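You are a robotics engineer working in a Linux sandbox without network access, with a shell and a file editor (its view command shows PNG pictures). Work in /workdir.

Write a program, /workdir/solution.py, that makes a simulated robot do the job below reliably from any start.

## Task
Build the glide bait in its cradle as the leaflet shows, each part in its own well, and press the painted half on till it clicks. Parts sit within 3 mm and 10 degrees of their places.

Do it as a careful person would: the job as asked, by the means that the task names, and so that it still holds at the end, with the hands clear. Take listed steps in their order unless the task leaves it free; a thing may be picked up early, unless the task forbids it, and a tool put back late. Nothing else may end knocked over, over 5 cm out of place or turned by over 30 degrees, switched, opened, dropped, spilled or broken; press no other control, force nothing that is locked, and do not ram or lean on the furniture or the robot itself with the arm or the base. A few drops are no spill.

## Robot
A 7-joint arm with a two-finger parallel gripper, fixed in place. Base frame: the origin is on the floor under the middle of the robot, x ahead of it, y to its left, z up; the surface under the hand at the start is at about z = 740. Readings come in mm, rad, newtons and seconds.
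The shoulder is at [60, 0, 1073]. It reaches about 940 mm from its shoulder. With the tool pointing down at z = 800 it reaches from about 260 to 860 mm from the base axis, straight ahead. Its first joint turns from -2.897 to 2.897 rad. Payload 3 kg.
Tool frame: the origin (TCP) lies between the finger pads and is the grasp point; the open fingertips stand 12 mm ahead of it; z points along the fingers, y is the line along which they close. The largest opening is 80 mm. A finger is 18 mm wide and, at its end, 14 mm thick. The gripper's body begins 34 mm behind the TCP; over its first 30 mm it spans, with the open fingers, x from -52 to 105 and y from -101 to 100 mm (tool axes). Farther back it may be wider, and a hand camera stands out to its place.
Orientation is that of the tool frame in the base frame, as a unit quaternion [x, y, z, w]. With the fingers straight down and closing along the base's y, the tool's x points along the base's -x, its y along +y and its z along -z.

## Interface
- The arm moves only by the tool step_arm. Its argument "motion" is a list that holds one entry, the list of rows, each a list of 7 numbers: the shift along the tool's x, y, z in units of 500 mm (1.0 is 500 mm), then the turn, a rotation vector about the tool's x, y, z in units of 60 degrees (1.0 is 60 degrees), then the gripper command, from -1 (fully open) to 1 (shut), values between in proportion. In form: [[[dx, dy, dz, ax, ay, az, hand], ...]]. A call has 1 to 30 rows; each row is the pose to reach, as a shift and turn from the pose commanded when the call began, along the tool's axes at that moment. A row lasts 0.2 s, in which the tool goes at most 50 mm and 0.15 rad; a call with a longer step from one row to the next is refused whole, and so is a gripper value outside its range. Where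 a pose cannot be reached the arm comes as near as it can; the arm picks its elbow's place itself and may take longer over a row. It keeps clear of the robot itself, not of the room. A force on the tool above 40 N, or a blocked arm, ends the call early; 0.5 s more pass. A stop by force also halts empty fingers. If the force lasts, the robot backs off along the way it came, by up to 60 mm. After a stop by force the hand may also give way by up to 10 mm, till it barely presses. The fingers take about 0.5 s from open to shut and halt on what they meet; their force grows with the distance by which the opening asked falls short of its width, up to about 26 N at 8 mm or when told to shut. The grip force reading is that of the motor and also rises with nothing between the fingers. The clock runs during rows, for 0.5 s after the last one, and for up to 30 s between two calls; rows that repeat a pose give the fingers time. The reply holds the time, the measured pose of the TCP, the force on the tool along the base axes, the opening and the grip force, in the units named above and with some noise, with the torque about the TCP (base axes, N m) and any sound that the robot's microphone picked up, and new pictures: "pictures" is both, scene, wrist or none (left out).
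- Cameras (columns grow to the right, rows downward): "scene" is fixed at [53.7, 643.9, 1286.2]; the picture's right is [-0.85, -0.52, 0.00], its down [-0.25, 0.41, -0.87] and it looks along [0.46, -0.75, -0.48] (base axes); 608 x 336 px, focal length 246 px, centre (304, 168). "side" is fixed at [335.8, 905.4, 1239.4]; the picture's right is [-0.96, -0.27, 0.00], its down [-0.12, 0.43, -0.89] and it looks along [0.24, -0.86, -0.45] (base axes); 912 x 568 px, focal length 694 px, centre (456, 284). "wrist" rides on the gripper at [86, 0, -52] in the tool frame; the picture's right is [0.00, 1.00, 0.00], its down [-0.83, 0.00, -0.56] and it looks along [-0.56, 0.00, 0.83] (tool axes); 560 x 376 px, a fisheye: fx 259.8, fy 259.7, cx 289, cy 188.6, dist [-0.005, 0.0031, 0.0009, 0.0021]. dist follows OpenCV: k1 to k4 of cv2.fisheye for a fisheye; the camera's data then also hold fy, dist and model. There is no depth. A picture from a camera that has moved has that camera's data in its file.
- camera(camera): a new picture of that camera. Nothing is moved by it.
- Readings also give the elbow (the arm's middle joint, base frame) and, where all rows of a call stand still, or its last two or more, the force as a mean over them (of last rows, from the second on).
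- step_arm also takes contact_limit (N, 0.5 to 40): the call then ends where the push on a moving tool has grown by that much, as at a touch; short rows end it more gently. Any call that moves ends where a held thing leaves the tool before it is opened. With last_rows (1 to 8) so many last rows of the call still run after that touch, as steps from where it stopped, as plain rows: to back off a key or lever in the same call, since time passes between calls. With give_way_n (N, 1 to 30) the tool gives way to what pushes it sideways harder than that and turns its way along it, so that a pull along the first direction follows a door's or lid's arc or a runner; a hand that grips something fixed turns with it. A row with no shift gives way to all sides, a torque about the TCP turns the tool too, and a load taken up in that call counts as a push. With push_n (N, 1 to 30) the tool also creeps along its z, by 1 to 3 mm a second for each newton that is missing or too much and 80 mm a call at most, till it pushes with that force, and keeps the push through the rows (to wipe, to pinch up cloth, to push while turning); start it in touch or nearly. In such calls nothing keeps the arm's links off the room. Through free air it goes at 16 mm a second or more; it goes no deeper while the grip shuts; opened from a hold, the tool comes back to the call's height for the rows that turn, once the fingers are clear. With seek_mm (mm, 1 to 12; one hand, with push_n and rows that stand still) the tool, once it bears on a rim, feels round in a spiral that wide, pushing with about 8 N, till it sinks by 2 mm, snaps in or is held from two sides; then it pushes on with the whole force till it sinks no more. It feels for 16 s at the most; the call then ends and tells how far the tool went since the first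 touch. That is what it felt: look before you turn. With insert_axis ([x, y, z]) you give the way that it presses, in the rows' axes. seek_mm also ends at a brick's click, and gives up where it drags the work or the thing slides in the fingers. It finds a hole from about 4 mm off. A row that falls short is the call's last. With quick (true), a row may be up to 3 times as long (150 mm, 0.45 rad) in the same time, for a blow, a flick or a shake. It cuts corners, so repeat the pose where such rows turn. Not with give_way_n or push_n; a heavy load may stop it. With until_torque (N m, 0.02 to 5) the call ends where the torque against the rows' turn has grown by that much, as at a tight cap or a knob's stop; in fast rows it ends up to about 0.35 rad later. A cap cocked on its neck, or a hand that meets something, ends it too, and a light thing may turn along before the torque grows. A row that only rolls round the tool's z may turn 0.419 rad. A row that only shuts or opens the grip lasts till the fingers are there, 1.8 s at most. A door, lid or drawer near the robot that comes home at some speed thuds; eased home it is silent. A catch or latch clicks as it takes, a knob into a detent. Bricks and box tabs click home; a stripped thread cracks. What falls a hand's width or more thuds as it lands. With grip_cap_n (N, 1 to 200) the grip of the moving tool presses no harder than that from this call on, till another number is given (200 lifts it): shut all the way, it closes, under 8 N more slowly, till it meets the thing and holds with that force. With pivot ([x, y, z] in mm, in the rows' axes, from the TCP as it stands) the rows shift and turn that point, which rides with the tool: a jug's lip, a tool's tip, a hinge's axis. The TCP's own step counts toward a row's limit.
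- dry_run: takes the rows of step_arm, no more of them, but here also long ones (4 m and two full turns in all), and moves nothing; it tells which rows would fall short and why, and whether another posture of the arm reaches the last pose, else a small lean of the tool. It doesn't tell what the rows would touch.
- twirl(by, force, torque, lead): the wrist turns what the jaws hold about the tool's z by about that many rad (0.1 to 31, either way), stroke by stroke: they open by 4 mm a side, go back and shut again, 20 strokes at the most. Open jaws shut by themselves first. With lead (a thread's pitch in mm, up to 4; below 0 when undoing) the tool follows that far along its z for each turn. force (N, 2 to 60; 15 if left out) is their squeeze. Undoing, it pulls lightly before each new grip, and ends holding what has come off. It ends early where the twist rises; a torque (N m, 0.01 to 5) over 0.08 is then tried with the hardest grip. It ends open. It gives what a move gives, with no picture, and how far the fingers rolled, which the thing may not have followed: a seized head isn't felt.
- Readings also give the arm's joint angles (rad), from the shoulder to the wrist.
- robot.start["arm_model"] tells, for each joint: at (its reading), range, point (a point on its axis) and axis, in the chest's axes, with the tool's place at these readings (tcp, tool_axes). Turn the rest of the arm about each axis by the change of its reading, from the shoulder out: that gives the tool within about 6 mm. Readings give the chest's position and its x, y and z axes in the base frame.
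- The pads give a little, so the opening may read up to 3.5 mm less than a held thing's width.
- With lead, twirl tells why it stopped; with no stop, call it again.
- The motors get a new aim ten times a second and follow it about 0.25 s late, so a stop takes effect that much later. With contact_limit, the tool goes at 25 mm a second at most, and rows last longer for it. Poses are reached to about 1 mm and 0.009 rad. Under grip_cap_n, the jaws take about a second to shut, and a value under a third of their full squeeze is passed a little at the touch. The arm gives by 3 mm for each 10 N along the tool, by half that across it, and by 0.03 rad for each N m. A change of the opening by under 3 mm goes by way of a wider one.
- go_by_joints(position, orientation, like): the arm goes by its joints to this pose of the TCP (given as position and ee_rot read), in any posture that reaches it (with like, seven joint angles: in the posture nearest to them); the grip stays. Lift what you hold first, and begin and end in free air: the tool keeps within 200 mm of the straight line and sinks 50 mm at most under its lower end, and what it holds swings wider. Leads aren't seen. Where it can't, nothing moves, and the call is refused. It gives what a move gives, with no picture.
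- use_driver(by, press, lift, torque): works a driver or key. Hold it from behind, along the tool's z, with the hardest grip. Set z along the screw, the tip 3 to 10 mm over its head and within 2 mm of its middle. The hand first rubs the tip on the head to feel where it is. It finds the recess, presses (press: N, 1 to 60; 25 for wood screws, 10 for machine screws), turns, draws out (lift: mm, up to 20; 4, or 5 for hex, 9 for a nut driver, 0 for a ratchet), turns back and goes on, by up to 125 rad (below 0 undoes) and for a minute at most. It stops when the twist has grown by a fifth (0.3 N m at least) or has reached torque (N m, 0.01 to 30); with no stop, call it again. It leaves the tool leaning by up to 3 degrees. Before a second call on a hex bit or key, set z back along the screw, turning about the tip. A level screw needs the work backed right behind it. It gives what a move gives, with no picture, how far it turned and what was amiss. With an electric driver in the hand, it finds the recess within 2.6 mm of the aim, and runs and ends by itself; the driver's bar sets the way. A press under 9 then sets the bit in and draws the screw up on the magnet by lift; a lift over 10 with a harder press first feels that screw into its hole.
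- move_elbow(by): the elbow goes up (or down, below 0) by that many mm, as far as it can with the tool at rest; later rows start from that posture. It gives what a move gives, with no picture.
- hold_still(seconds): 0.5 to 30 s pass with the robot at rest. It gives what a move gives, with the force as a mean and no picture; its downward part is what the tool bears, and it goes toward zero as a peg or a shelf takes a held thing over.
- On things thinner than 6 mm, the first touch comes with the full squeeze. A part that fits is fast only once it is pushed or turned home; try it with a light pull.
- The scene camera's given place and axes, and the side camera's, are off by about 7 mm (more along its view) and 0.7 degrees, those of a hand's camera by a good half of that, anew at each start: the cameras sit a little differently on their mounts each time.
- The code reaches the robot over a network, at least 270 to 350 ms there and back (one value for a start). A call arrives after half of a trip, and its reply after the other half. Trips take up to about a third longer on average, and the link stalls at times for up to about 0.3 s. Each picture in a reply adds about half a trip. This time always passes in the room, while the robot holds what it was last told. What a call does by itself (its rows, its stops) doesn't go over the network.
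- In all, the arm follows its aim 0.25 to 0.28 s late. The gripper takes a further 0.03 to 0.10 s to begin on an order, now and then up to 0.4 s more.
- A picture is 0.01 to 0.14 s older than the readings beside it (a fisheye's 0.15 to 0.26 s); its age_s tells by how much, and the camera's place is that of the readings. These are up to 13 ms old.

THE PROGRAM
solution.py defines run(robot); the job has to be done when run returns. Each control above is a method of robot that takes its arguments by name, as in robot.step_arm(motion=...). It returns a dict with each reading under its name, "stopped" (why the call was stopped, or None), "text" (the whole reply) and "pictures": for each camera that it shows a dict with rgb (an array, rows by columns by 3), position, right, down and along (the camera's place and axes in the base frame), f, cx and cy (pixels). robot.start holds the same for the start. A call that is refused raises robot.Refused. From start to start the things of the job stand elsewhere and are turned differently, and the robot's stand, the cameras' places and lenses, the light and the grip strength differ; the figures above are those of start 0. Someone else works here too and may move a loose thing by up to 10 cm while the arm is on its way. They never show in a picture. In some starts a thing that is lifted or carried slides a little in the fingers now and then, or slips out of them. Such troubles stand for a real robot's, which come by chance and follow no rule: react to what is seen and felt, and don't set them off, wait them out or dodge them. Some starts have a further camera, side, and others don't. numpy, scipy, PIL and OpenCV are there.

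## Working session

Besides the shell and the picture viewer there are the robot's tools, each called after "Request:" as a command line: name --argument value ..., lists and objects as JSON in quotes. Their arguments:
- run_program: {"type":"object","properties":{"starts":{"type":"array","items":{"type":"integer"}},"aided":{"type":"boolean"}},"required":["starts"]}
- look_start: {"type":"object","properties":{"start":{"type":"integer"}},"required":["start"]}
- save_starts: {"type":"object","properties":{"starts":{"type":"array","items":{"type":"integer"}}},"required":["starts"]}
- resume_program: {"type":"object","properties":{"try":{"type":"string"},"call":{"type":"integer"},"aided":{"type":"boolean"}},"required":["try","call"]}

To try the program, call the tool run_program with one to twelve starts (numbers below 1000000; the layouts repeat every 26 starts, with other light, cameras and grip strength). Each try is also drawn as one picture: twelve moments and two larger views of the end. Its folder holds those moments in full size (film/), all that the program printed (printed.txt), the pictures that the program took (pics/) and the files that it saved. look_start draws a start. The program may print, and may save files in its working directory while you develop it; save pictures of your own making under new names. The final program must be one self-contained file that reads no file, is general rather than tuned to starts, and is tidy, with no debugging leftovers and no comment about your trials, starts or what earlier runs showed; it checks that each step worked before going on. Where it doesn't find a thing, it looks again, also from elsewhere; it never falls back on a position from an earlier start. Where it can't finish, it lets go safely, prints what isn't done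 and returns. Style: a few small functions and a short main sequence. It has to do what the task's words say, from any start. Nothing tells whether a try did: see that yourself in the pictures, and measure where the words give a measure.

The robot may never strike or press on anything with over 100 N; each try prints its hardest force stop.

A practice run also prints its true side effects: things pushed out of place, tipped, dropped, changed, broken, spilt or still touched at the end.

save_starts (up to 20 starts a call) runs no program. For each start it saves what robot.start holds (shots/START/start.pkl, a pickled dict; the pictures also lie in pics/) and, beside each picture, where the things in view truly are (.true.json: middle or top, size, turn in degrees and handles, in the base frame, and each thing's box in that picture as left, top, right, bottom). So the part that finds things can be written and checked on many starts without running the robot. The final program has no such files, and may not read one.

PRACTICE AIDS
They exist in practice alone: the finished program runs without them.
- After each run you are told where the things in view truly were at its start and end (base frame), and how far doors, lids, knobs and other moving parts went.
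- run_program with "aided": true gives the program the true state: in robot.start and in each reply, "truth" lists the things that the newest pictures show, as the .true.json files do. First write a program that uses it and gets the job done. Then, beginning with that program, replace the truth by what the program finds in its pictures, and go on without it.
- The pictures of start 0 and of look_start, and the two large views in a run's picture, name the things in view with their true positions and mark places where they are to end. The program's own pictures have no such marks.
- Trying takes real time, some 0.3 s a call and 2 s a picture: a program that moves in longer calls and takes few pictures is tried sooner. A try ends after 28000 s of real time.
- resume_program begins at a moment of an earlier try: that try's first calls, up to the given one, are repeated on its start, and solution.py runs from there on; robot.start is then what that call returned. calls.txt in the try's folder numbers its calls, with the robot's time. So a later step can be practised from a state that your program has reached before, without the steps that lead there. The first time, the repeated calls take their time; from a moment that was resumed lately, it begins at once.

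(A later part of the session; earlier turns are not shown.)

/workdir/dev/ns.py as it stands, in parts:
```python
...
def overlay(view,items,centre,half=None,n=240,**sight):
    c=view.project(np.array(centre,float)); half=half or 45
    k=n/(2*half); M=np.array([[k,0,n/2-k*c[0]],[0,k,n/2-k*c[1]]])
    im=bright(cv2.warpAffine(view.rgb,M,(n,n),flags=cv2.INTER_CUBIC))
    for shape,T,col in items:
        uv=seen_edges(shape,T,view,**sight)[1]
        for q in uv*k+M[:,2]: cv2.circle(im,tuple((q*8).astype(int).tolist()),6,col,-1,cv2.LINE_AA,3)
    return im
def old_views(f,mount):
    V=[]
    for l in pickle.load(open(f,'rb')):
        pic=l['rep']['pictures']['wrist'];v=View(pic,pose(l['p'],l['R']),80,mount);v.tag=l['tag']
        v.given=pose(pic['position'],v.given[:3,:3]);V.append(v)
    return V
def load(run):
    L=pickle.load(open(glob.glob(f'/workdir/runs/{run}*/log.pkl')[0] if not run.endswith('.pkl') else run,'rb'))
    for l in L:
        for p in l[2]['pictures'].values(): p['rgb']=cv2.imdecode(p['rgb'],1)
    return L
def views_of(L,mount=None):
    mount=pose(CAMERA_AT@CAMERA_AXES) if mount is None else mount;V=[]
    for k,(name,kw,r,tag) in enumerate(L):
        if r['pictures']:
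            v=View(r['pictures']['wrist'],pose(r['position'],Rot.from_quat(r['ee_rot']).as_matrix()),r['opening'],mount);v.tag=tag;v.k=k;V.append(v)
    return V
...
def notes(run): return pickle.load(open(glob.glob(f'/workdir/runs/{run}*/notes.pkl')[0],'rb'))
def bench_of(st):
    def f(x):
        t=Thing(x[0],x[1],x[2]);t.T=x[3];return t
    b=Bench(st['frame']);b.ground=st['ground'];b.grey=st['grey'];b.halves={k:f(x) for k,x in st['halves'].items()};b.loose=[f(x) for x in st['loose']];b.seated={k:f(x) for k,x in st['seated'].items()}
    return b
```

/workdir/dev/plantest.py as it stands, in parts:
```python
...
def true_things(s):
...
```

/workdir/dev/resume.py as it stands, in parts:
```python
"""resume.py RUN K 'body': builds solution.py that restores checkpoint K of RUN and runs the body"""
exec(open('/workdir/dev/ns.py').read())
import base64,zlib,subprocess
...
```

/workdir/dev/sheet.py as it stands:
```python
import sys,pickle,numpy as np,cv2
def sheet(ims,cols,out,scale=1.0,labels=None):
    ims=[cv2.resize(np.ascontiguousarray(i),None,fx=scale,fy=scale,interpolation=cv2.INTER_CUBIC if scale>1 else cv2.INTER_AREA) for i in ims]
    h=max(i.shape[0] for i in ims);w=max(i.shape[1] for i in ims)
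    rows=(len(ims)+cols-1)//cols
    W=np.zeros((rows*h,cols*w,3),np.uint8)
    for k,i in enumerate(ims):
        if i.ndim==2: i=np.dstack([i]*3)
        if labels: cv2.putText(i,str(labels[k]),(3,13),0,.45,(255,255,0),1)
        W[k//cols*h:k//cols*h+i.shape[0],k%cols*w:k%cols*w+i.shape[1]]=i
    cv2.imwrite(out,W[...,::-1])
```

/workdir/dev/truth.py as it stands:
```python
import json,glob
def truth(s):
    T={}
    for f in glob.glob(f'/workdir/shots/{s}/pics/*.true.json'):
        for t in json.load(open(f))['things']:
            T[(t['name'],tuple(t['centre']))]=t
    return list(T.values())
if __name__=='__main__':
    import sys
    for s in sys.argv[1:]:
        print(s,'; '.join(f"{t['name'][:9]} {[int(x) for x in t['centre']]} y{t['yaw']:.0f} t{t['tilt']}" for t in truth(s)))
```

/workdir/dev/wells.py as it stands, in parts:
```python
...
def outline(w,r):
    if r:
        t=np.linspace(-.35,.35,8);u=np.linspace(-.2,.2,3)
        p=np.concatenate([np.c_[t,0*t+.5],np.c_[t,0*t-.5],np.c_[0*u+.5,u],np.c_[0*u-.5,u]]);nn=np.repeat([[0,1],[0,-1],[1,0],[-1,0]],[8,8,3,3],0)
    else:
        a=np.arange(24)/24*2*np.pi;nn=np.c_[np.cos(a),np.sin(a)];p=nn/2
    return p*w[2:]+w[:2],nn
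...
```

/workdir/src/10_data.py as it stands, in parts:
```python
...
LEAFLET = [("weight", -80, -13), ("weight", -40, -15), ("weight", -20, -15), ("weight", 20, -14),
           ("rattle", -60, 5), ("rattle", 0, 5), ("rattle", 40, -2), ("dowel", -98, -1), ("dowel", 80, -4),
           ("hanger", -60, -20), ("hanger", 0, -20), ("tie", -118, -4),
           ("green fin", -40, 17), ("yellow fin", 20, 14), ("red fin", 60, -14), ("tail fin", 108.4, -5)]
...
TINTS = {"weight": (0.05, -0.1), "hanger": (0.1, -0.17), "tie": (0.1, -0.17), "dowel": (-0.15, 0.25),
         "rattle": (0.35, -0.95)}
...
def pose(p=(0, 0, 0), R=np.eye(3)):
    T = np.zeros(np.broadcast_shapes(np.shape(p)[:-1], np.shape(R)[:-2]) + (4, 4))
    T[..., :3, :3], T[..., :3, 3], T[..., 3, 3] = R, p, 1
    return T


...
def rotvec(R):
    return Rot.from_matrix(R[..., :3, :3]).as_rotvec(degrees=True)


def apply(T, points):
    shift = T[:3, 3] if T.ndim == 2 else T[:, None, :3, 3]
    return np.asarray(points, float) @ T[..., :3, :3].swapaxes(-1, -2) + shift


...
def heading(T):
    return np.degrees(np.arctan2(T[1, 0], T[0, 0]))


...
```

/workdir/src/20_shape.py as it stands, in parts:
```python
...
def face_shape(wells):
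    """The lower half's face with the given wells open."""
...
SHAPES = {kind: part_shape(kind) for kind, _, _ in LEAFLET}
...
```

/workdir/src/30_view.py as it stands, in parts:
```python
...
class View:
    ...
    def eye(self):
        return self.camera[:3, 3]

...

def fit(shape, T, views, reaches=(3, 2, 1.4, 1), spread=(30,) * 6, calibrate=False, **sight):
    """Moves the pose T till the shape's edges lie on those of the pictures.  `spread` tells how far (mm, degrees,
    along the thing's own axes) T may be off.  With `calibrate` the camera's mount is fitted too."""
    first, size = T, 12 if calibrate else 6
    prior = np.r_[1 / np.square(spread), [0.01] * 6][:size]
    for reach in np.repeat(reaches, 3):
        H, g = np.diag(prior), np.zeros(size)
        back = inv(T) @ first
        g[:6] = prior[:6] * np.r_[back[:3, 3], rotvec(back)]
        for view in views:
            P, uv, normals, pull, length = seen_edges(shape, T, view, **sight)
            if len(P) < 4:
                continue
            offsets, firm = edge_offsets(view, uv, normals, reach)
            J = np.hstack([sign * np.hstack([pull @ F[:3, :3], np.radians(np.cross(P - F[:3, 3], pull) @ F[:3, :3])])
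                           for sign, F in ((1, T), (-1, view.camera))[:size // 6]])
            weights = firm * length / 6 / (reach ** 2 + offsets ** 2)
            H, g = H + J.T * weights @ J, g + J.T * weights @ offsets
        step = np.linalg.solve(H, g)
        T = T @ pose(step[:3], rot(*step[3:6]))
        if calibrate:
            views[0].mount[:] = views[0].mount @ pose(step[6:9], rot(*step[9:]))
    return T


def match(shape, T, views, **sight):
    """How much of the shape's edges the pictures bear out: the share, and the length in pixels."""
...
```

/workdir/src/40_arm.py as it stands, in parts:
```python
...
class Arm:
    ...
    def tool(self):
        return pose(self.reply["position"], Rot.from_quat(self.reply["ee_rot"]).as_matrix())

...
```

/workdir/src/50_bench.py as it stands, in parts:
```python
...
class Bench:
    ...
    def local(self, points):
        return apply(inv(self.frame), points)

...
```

```bash
cd /workdir && python3 - <<'E'
p='src/30_view.py';s=open(p).read()
s=s.replace('''def fit(shape, T, views, reaches=(3, 2, 1.4, 1), spread=(30,) * 6, calibrate=False, **sight):
    """Moves the pose T till the shape's edges lie on those of the pictures.  `spread` tells how far (mm, degrees,
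    along the thing's own axes) T may be off.  With `calibrate` the camera's mount is fitted too."""
    first, size = T, 12 if calibrate else 6
    prior = np.r_[1 / np.square(spread), [0.01] * 6][:size]
    for reach in np.repeat(reaches, 3):
        H, g = np.diag(prior), np.zeros(size)
        back = inv(T) @ first
        g[:6] = prior[:6] * np.r_[back[:3, 3], rotvec(back)]
''','''def fit(shape, T, views, reaches=(3, 2, 1.4, 1), spread=(30,) * 6, calibrate=False, **sight):
    """Moves the pose T till the shape's edges lie on those of the pictures.  `spread` tells how far T may be off,
    in mm and degrees along the thing's own axes, or the tool's if it is held.  With `calibrate` the camera's
    mount is fitted too."""
    first, size = T, 12 if calibrate else 6
    axes = np.kron(np.eye(2), (inv(T) @ views[0].tool)[:3, :3] if sight.get("held") else np.eye(3))
    prior = np.eye(size) / 100
    prior[:6, :6] = axes / np.square(spread) @ axes.T
    for reach in np.repeat(reaches, 3):
        back = inv(T) @ first
        H, g = prior, prior[:, :6] @ np.r_[back[:3, 3], rotvec(back)]
''')
open(p,'w').write(s)
E
cat > /tmp/a.py <<'E'
exec(open('/workdir/dev/ns.py').read())
import collections,re
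np.set_printoptions(precision=1,floatmode='fixed',sign=' ')
st=collections.Counter()
for r in ('013_start15','013_start9','013_start7'):
    N,S=notes(r);L=load(r);V={v.k:v for v in views_of(L,S[0]['mount'])};F=S[0]['frame'];F0=F
    for l in L:
        if l[2]['stopped']: st[re.sub(r'\d+','N',l[2]['stopped'])]+=1
    for i,n in enumerate(N):
        if n[2]=='face':
            c=N[i-1];low=N[i+1];k=[j for j,s in enumerate(S) if s['call']<=n[0]][-1];w=LEAFLET[k];v=V[c[0]]
            shape=face_shape(LEAFLET[k:]);F=fit(shape,F,[v],(3,2,1.4,1),(1,1,.02,.005,.005,.4));sh=SHAPES[w[0]];T0=c[3]['T']
            T=fit(sh,T0,[v],(3,2,1.4,1),(2,.2,1,.5,5,.5),held=True)
            tl=lambda k:pose(L[k][2]['position'],Rot.from_quat(L[k][2]['ee_rot']).as_matrix())
            miss=lambda X,FF:apply(inv(FF),apply(tl(low[0])@inv(v.tool)@X,(0,0,-9*np.sign(X[2,2]))))-(*w[1:],0)
            d=(inv(v.tool)@T)[:3,3]-(inv(v.tool)@T0)[:3,3]
            m=miss(T,F);m0=miss(T0,F)
            print(w[0][:6].ljust(6),'face',(inv(F0)@F)[:2,3],'%5.2f'%heading(inv(F0)@F),'%.2f'%match(shape,F,[v])[0],'hand',d,v.tool[:3,:3].T@T0[:3,:3]@rotvec(inv(T0)@T),'%.2f>%.2f'%(match(sh,T0,[v],held=True)[0],match(sh,T,[v],held=True)[0]),'miss0',m0[:2],'miss',m[:2],'RIM' if m0[2]>-4 else 'in', 'z%.1f'%m0[2])
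print(st)
E
python3 /tmp/a.py
```

```text
weight face [-0.0 -0.2] -0.07 0.98 hand [-0.2  0.0  0.4] [ 0.1  0.1  0.0] 0.82>0.84 miss0 [-0.0 -0.4] miss [-0.2 -0.4] in z-7.3
weight face [ 0.3 -0.3] -0.08 0.98 hand [ 0.3  0.0  0.4] [ 0.1 -0.3  0.0] 0.64>0.90 miss0 [-0.4  0.1] miss [-0.1 -0.0] in z-7.2
weight face [ 0.2 -0.5]  0.02 0.89 hand [-0.5  0.1 -0.4] [-0.0  0.6  0.0] 0.71>0.96 miss0 [-0.5 -0.0] miss [-0.7  0.0] RIM z-1.8
weight face [ 0.9 -0.9]  0.25 0.94 hand [ 0.5  0.1  0.6] [-0.0 -0.1 -0.0] 0.44>0.84 miss0 [-0.9  0.9] miss [-0.5  0.7] RIM z0.1
rattle face [ 0.9 -0.1] -0.26 0.98 hand [-0.7  0.2 -0.3] [-0.1  2.1 -0.0] 0.64>0.85 miss0 [-1.6 -0.1] miss [-2.1 -0.3] RIM z-0.9
rattle face [ 1.3 -1.9] -0.05 0.86 hand [-0.8  0.1 -0.3] [-0.1  0.7 -0.0] 0.55>0.82 miss0 [-1.2  2.6] miss [-1.8  3.0] RIM z-0.7
rattle face [-0.2 -1.6] -0.17 0.99 hand [-0.7  0.1 -0.4] [-0.0  1.9 -0.0] 0.74>0.88 miss0 [ 0.6  1.5] miss [ 0.2  1.5] RIM z-2.2
dowel  face [ 1.5 -1.8] -0.12 0.97 hand [ 0.1  0.0  0.1] [ 0.0 -1.5 -0.0] 0.66>0.66 miss0 [-1.8  2.4] miss [-1.9  2.4] RIM z0.3
dowel  face [ 1.4 -1.5] -0.17 0.95 hand [ 0.6  0.1  0.4] [ 0.0 -0.6 -0.0] 0.53>0.72 miss0 [-1.9  2.4] miss [-1.3  2.2] RIM z0.8
hanger face [ 1.1 -1.7]  0.18 0.99 hand [-0.3  0.1  0.0] [ 0.2  1.0 -0.0] 0.83>0.79 miss0 [-0.9  2.3] miss [-1.1  2.2] RIM z0.1
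hanger face [ 1.5 -0.4] -0.47 0.98 hand [ 0.0  0.1 -0.2] [ 0.1  0.3 -0.0] 0.79>0.85 miss0 [-1.6  1.2] miss [-1.6  1.1] RIM z-0.7
tie    face [ 1.0  0.1] -0.40 0.97 hand [-0.3  0.2  0.1] [ 0.2 -0.2  0.1] 0.76>0.76 miss0 [-0.9 -0.7] miss [-1.2 -0.9] RIM z0.0
green  face [ 1.6 -0.9]  0.28 0.76 hand [ 0.5  0.3 -0.5] [ 0.5  4.0  0.2] 0.66>0.87 miss0 [-2.3  2.5] miss [-2.1  3.6] RIM z-0.3
yellow face [ 1.2 -1.4] -0.31 0.97 hand [-0.5  0.3  0.3] [-0.1 -2.2  0.6] 0.70>0.80 miss0 [-1.5  2.8] miss [-2.3  2.4] RIM z0.1
red fi face [ 0.3 -1.3]  0.09 0.82 hand [-0.3  0.0  0.1] [-0.1  2.0  0.1] 0.76>0.79 miss0 [-0.4  1.7] miss [-0.5  1.6] in z-8.1
tail f face [ 1.1 -0.7]  0.15 0.60 hand [-0.2  0.2  0.1] [ 0.0  0.4  0.3] 0.79>0.89 miss0 [-1.5  0.7] miss [-1.6  0.5] in z-7.5
weight face [-0.1 -0.1]  0.07 0.97 hand [-0.8  0.0 -0.2] [-0.0  0.2  0.0] 0.70>0.79 miss0 [-0.0  0.6] miss [-0.7  0.9] in z-8.0
weight face [ 0.1 -0.2]  0.04 0.96 hand [ 0.3  0.1  0.5] [-0.1 -1.5 -0.0] 0.53>0.77 miss0 [ 0.3  0.6] miss [ 0.3  0.5] in z-7.1
weight face [ 0.1 -0.4]  0.26 0.97 hand [-0.8  0.1  0.6] [-0.1  0.0 -0.0] 0.77>0.77 miss0 [ 0.3  2.0] miss [-0.4  2.3] RIM z0.2
weight face [ 0.1 -1.2]  0.01 0.98 hand [-1.1 -0.0  0.5] [-0.0 -0.1  0.0] 0.80>0.81 miss0 [ 0.0  1.8] miss [-1.1  2.0] RIM z-0.8
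rattle face [ 0.2 -1.3]  0.07 0.97 hand [-0.7 -0.1  0.4] [ 0.1  4.0 -0.0] 0.79>0.87 miss0 [ 0.8  2.1] miss [ 0.7  2.2] RIM z-0.4
rattle face [ 0.3 -0.7]  0.11 0.91 hand [-0.7  0.0  0.5] [ 0.1 -0.2  0.0] 0.76>0.77 miss0 [ 0.2  0.7] miss [-0.3  1.3] in z-8.0
rattle face [-0.6 -0.4] -0.05 0.97 hand [-1.3  0.0  0.5] [ 0.1 -0.6 -0.0] 0.70>0.75 miss0 [ 0.8 -0.2] miss [-0.6  0.2] in z-8.3
dowel  face [-0.3 -0.5]  0.04 0.97 hand [ 0.8  0.0  0.8] [-0.0 -3.0 -0.0] 0.43>0.72 miss0 [ 0.3  1.8] miss [ 0.6  1.6] in z-6.9
dowel  face [ 0.6  0.0] -0.35 0.94 hand [ 1.2  0.1  0.9] [-0.0 -2.7 -0.0] 0.34>0.72 miss0 [-0.4  1.5] miss [ 0.4  1.2] in z-6.3
hanger face [ 0.0  0.3]  0.09 0.82 hand [ 0.4  0.1  0.4] [-0.0 -2.4  0.1] 0.65>0.84 miss0 [-0.8  1.1] miss [-1.0  1.0] RIM z0.9
hanger face [-0.2  0.7] -0.12 0.97 hand [ 2.1  0.2  0.5] [ 0.1  2.9  0.0] 0.76>0.64 miss0 [-0.1 -0.7] miss [ 2.5 -0.8] in z-7.8
tie    face [-0.3  0.5] -0.19 0.96 hand [-0.2  0.1  0.3] [ 0.1 -0.4 -0.0] 0.71>0.72 miss0 [-0.0  0.2] miss [-0.3  0.1] in z-8.0
green  face [ 0.2  0.2] -0.01 0.98 hand [ 0.6 -0.1  0.2] [-0.4  1.5 -0.6] 0.77>0.82 miss0 [-0.0  0.9] miss [ 0.8  1.0] in z-7.4
yellow face [-0.1  0.7] -0.10 0.97 hand [-0.5  0.1 -0.2] [ 0.1 -2.8  0.4] 0.80>0.82 miss0 [-0.9  0.1] miss [-1.8  0.1] in z-8.9
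red fi face [-0.2 -0.4] -0.21 0.77 hand [-1.8  0.1  0.7] [-0.0 -0.5  0.0] 0.77>0.85 miss0 [-0.6  0.0] miss [-0.4 -1.9] in z-7.4
tail f face [-0.1 -1.0] -0.07 0.91 hand [ 1.0 -0.1 -1.1] [ 0.2 -0.6  0.3] 0.76>0.83 miss0 [-0.3  2.6] miss [-0.1  2.0] RIM z-0.8
weight face [-0.1 -0.1]  0.14 0.96 hand [ 0.0 -0.0  0.2] [ 0.1  0.3  0.0] 0.79>0.84 miss0 [ 0.5  1.0] miss [ 0.6  1.0] RIM z-1.0
weight face [ 0.2 -1.5]  0.62 0.98 hand [-0.2  0.0  0.4] [ 0.1  0.3  0.0] 0.81>0.83 miss0 [-0.2  1.4] miss [-0.3  1.4] in z-8.5
weight face [ 0.2 -1.5]  0.55 0.97 hand [-0.8  0.2 -0.0] [-0.0  1.5 -0.0] 0.58>0.78 miss0 [-0.1  3.0] miss [-0.7  3.1] RIM z-1.2
weight face [ 0.0 -2.0]  0.18 0.95 hand [-0.3  0.1  0.8] [ 0.0 -0.3 -0.0] 0.71>0.82 miss0 [ 0.6  2.1] miss [ 0.2  2.1] RIM z-0.1
rattle face [-0.7 -0.8]  0.43 0.92 hand [-0.6  0.1  0.6] [ 0.1  0.4  0.0] 0.79>0.78 miss0 [ 0.4  1.3] miss [-0.0  1.7] RIM z-1.2
rattle face [-1.4 -2.1]  0.38 0.89 hand [-0.2  0.1  0.8] [ 0.0 -0.1 -0.0] 0.61>0.82 miss0 [ 1.2  2.7] miss [ 0.9  2.8] RIM z0.1
rattle face [-1.1 -1.5]  0.20 0.98 hand [-0.9  0.1  0.0] [-0.1  2.3 -0.0] 0.68>0.77 miss0 [-0.0  2.6] miss [-0.6  2.4] RIM z-1.1
dowel  face [-1.1 -2.4]  0.08 0.97 hand [ 0.0  0.0  0.3] [ 0.0 -1.5  0.0] 0.62>0.64 miss0 [ 1.1  3.9] miss [ 1.0  4.0] RIM z-0.0
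dowel  face [-0.4 -1.3] -0.02 0.92 hand [ 0.0 -0.0  0.4] [ 0.0 -0.9  0.0] 0.67>0.70 miss0 [ 0.4  1.5] miss [ 0.3  1.6] RIM z-0.3
hanger face [-1.3 -1.9]  0.12 0.97 hand [ 0.3 -0.0  0.4] [-0.0  0.1 -0.0] 0.67>0.79 miss0 [ 0.9  2.9] miss [ 1.2  2.9] RIM z-0.3
hanger face [-0.9 -0.0]  0.14 0.98 hand [ 0.5  0.2  0.0] [ 0.1 -1.7  0.1] 0.65>0.75 miss0 [ 1.3  0.9] miss [ 1.5  0.7] RIM z-0.7
tie    face [-0.7 -0.1] -0.02 0.93 hand [ 0.4 -0.0 -0.3] [ 0.1 -0.4 -0.1] 0.66>0.66 miss0 [ 1.0  0.5] miss [ 1.4  0.5] RIM z-0.5
Counter({"stopped in row N: the force on the tool changed by as much as was asked; the commanded pose now lies on the row's line, as far along as the tool got": 39, 'stopped in row N: it sank and bears again, or is held from two sides; the commanded pose is now the measured one': 28})
```

```bash
cd /workdir && cat > /tmp/a.py <<'E'
exec(open('/workdir/dev/ns.py').read())
exec(open('/workdir/dev/plantest.py').read().split("if __name__")[0].split("\n",1)[1])
np.set_printoptions(precision=2)
ims=[]
for r,s in (('013_start3',3),('013_start7',7),('013_start15',15),('013_start9',9)):
    N,S=notes(r);b=bench_of(S[0]);TT=[t for t,_ in true_things(s)]
    near=lambda p:min(TT,key=lambda t:norm(t.outline[:,:2]-p[:2],axis=1).min())
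    real=lambda p:norm(near(p).outline[:,:2]-p[:2],axis=1).min()<8
    print(r,'real',sorted(round(float(t.weight),2) for t in b.loose if real(t.middle) and t.weight!=1),'\n  false',sorted([(round(float(t.weight),2),*b.local(t.middle)[:2].astype(int).tolist()) for t in b.loose if not real(t.middle)])[::-1][:7],len(b.loose))
    L=None
    for n in N:
        if n[2]=='see' and real(n[3]['T'][:3,3]):
            sh=float(n[1].split(']')[-2].split()[0])
            if sh<0.6 and near(n[3]['T'][:3,3]).kinds[0] in TINTS:
                t=near(n[3]['T'][:3,3]);print('   ',n[1][:150],'| true',t.kinds,b.local(t.T[:3,3]),t.T[2,:3])
                if L is None: L=load(r);V=views_of(L,S[0]['mount'])
                if len(ims)<24:
                    for v in [v for v in V if v.k<=n[0]][-2:]: ims.append(overlay(v,[(SHAPES[n[3]['kind']],n[3]['T'],(0,255,0))],t.middle,half=55,n=260))
ims+=[0*ims[0]]*(-len(ims)%6)
cv2.imwrite('/tmp/a.png',np.vstack([np.hstack(ims[k:k+6]) for k in range(0,len(ims),6)])[...,::-1])
E
python3 /tmp/a.py
```

```text
013_start3 real [0.04, 0.05, 0.05, 0.05, 0.06, 0.27, 0.39, 0.45, 0.45, 0.46, 0.55, 0.64, 0.64, 0.65, 0.66, 0.66, 0.69] 
  false [(1.0, -264, -16), (0.25, -436, 160), (0.17, 363, -51), (0.15, -600, 130), (0.12, -464, 203), (0.09, 490, 216), (0.08, 142, 192)] 53
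    105 t269 see (weight) weight [286.1  45.9 -29.6] up [ 0.92 -0.03 -0.38] 0.16 399.99 [ 0.2 -0.3] | true ['weight'] [287.53  47.92 -21.41] [0. 0. 1.]
    106 t275 see (weight) weight [280.6  43.5 -24.8] up [ 0.7  -0.69  0.18] 0.15 609.55 [ 0.2 -0.4] | true ['weight'] [287.53  47.92 -21.41] [0. 0. 1.]
    107 t290 see (weight) weight [280.7  43.9 -23.5] up [-0.65  0.67  0.35] 0.15 886.82 [ 0.2 -0.4] | true ['weight'] [287.53  47.92 -21.41] [0. 0. 1.]
    136 t393 see (weight hanger tie) tie [371.  218.4 -25.1] up [0.35 0.94 0.  ] 0.43 756.52 [ 0.1 -0.2] | true ['tie'] [376.97 216.91 -26.55] [0.44 0.   0.9 ]
    137 t403 see (weight hanger tie) tie [372.7 216.7 -26.7] up [ 0.28 -0.07  0.96] 0.44 1312.92 [ 0.  -0.1] | true ['tie'] [376.97 216.91 -26.55] [0.44 0.   0.9 ]
    138 t435 see (weight hanger tie) tie [372.1 216.7 -28.6] up [ 0.2  -0.02  0.98] 0.44 1793.48 [ 0.1 -0.1] | true ['tie'] [376.97 216.91 -26.55] [0.44 0.   0.9 ]
013_start7 real [0.04, 0.04, 0.05, 0.05, 0.1, 0.1, 0.38, 0.41, 0.44, 0.46, 0.49, 0.55, 0.63, 0.65, 0.66, 0.66, 0.68, 0.71] 
  false [(1.0, -391, 190), (0.31, -435, 164), (0.2, -240, 235), (0.19, 567, 220), (0.16, 360, -46), (0.15, 373, 225), (0.15, 217, 302)] 58
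013_start15 real [0.05, 0.07, 0.39, 0.41, 0.43, 0.44, 0.49, 0.52, 0.52, 0.63, 0.65, 0.66, 0.67, 0.69] 
  false [(1.0, -372, 27), (0.18, 568, 217), (0.18, -231, 290), (0.18, -600, 49), (0.16, 250, 321), (0.16, -217, 251), (0.15, 215, 296)] 57
    94 t233 see (weight hanger tie) weight [343.5 224.9 -20.4] up [0.01 0.   1.  ] 0.42 574.11 [ 0.  -0.1] | true ['weight'] [343.86 225.42 -21.15] [0. 0. 1.]
    95 t243 see (weight hanger tie) weight [343.5 225.3 -21.2] up [ 0.01 -0.    1.  ] 0.56 827.01 [ 0.1 -0. ] | true ['weight'] [343.86 225.42 -21.15] [0. 0. 1.]
013_start9 real [0.08, 0.37, 0.39, 0.42, 0.42, 0.44, 0.49, 0.49, 0.55, 0.6, 0.67, 0.68, 0.69] 
  false [(1.0, -380, 144), (0.38, -230, 274), (0.35, 252, 291), (0.19, 262, 252), (0.17, 573, 241), (0.16, -599, 55), (0.13, -449, 158)] 41
    65 t183 see (weight) weight [359.3 139.8 -26. ] up [ 0.97 -0.01  0.25] 0.22 395.40 [ 0.2 -0.4] | true ['weight'] [352.32 148.45 -20.95] [0. 0. 1.]
    66 t188 see (weight) weight [360.9 143.3 -33.8] up [-0.99 -0.08 -0.12] 0.25 652.87 [ 0.2 -0.4] | true ['weight'] [352.32 148.45 -20.95] [0. 0. 1.]
    67 t207 see (weight) weight [361.  143.2 -34.8] up [ 0.53  0.82 -0.23] 0.23 863.83 [ 0.2 -0.3] | true ['weight'] [352.32 148.45 -20.95] [0. 0. 1.]
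```

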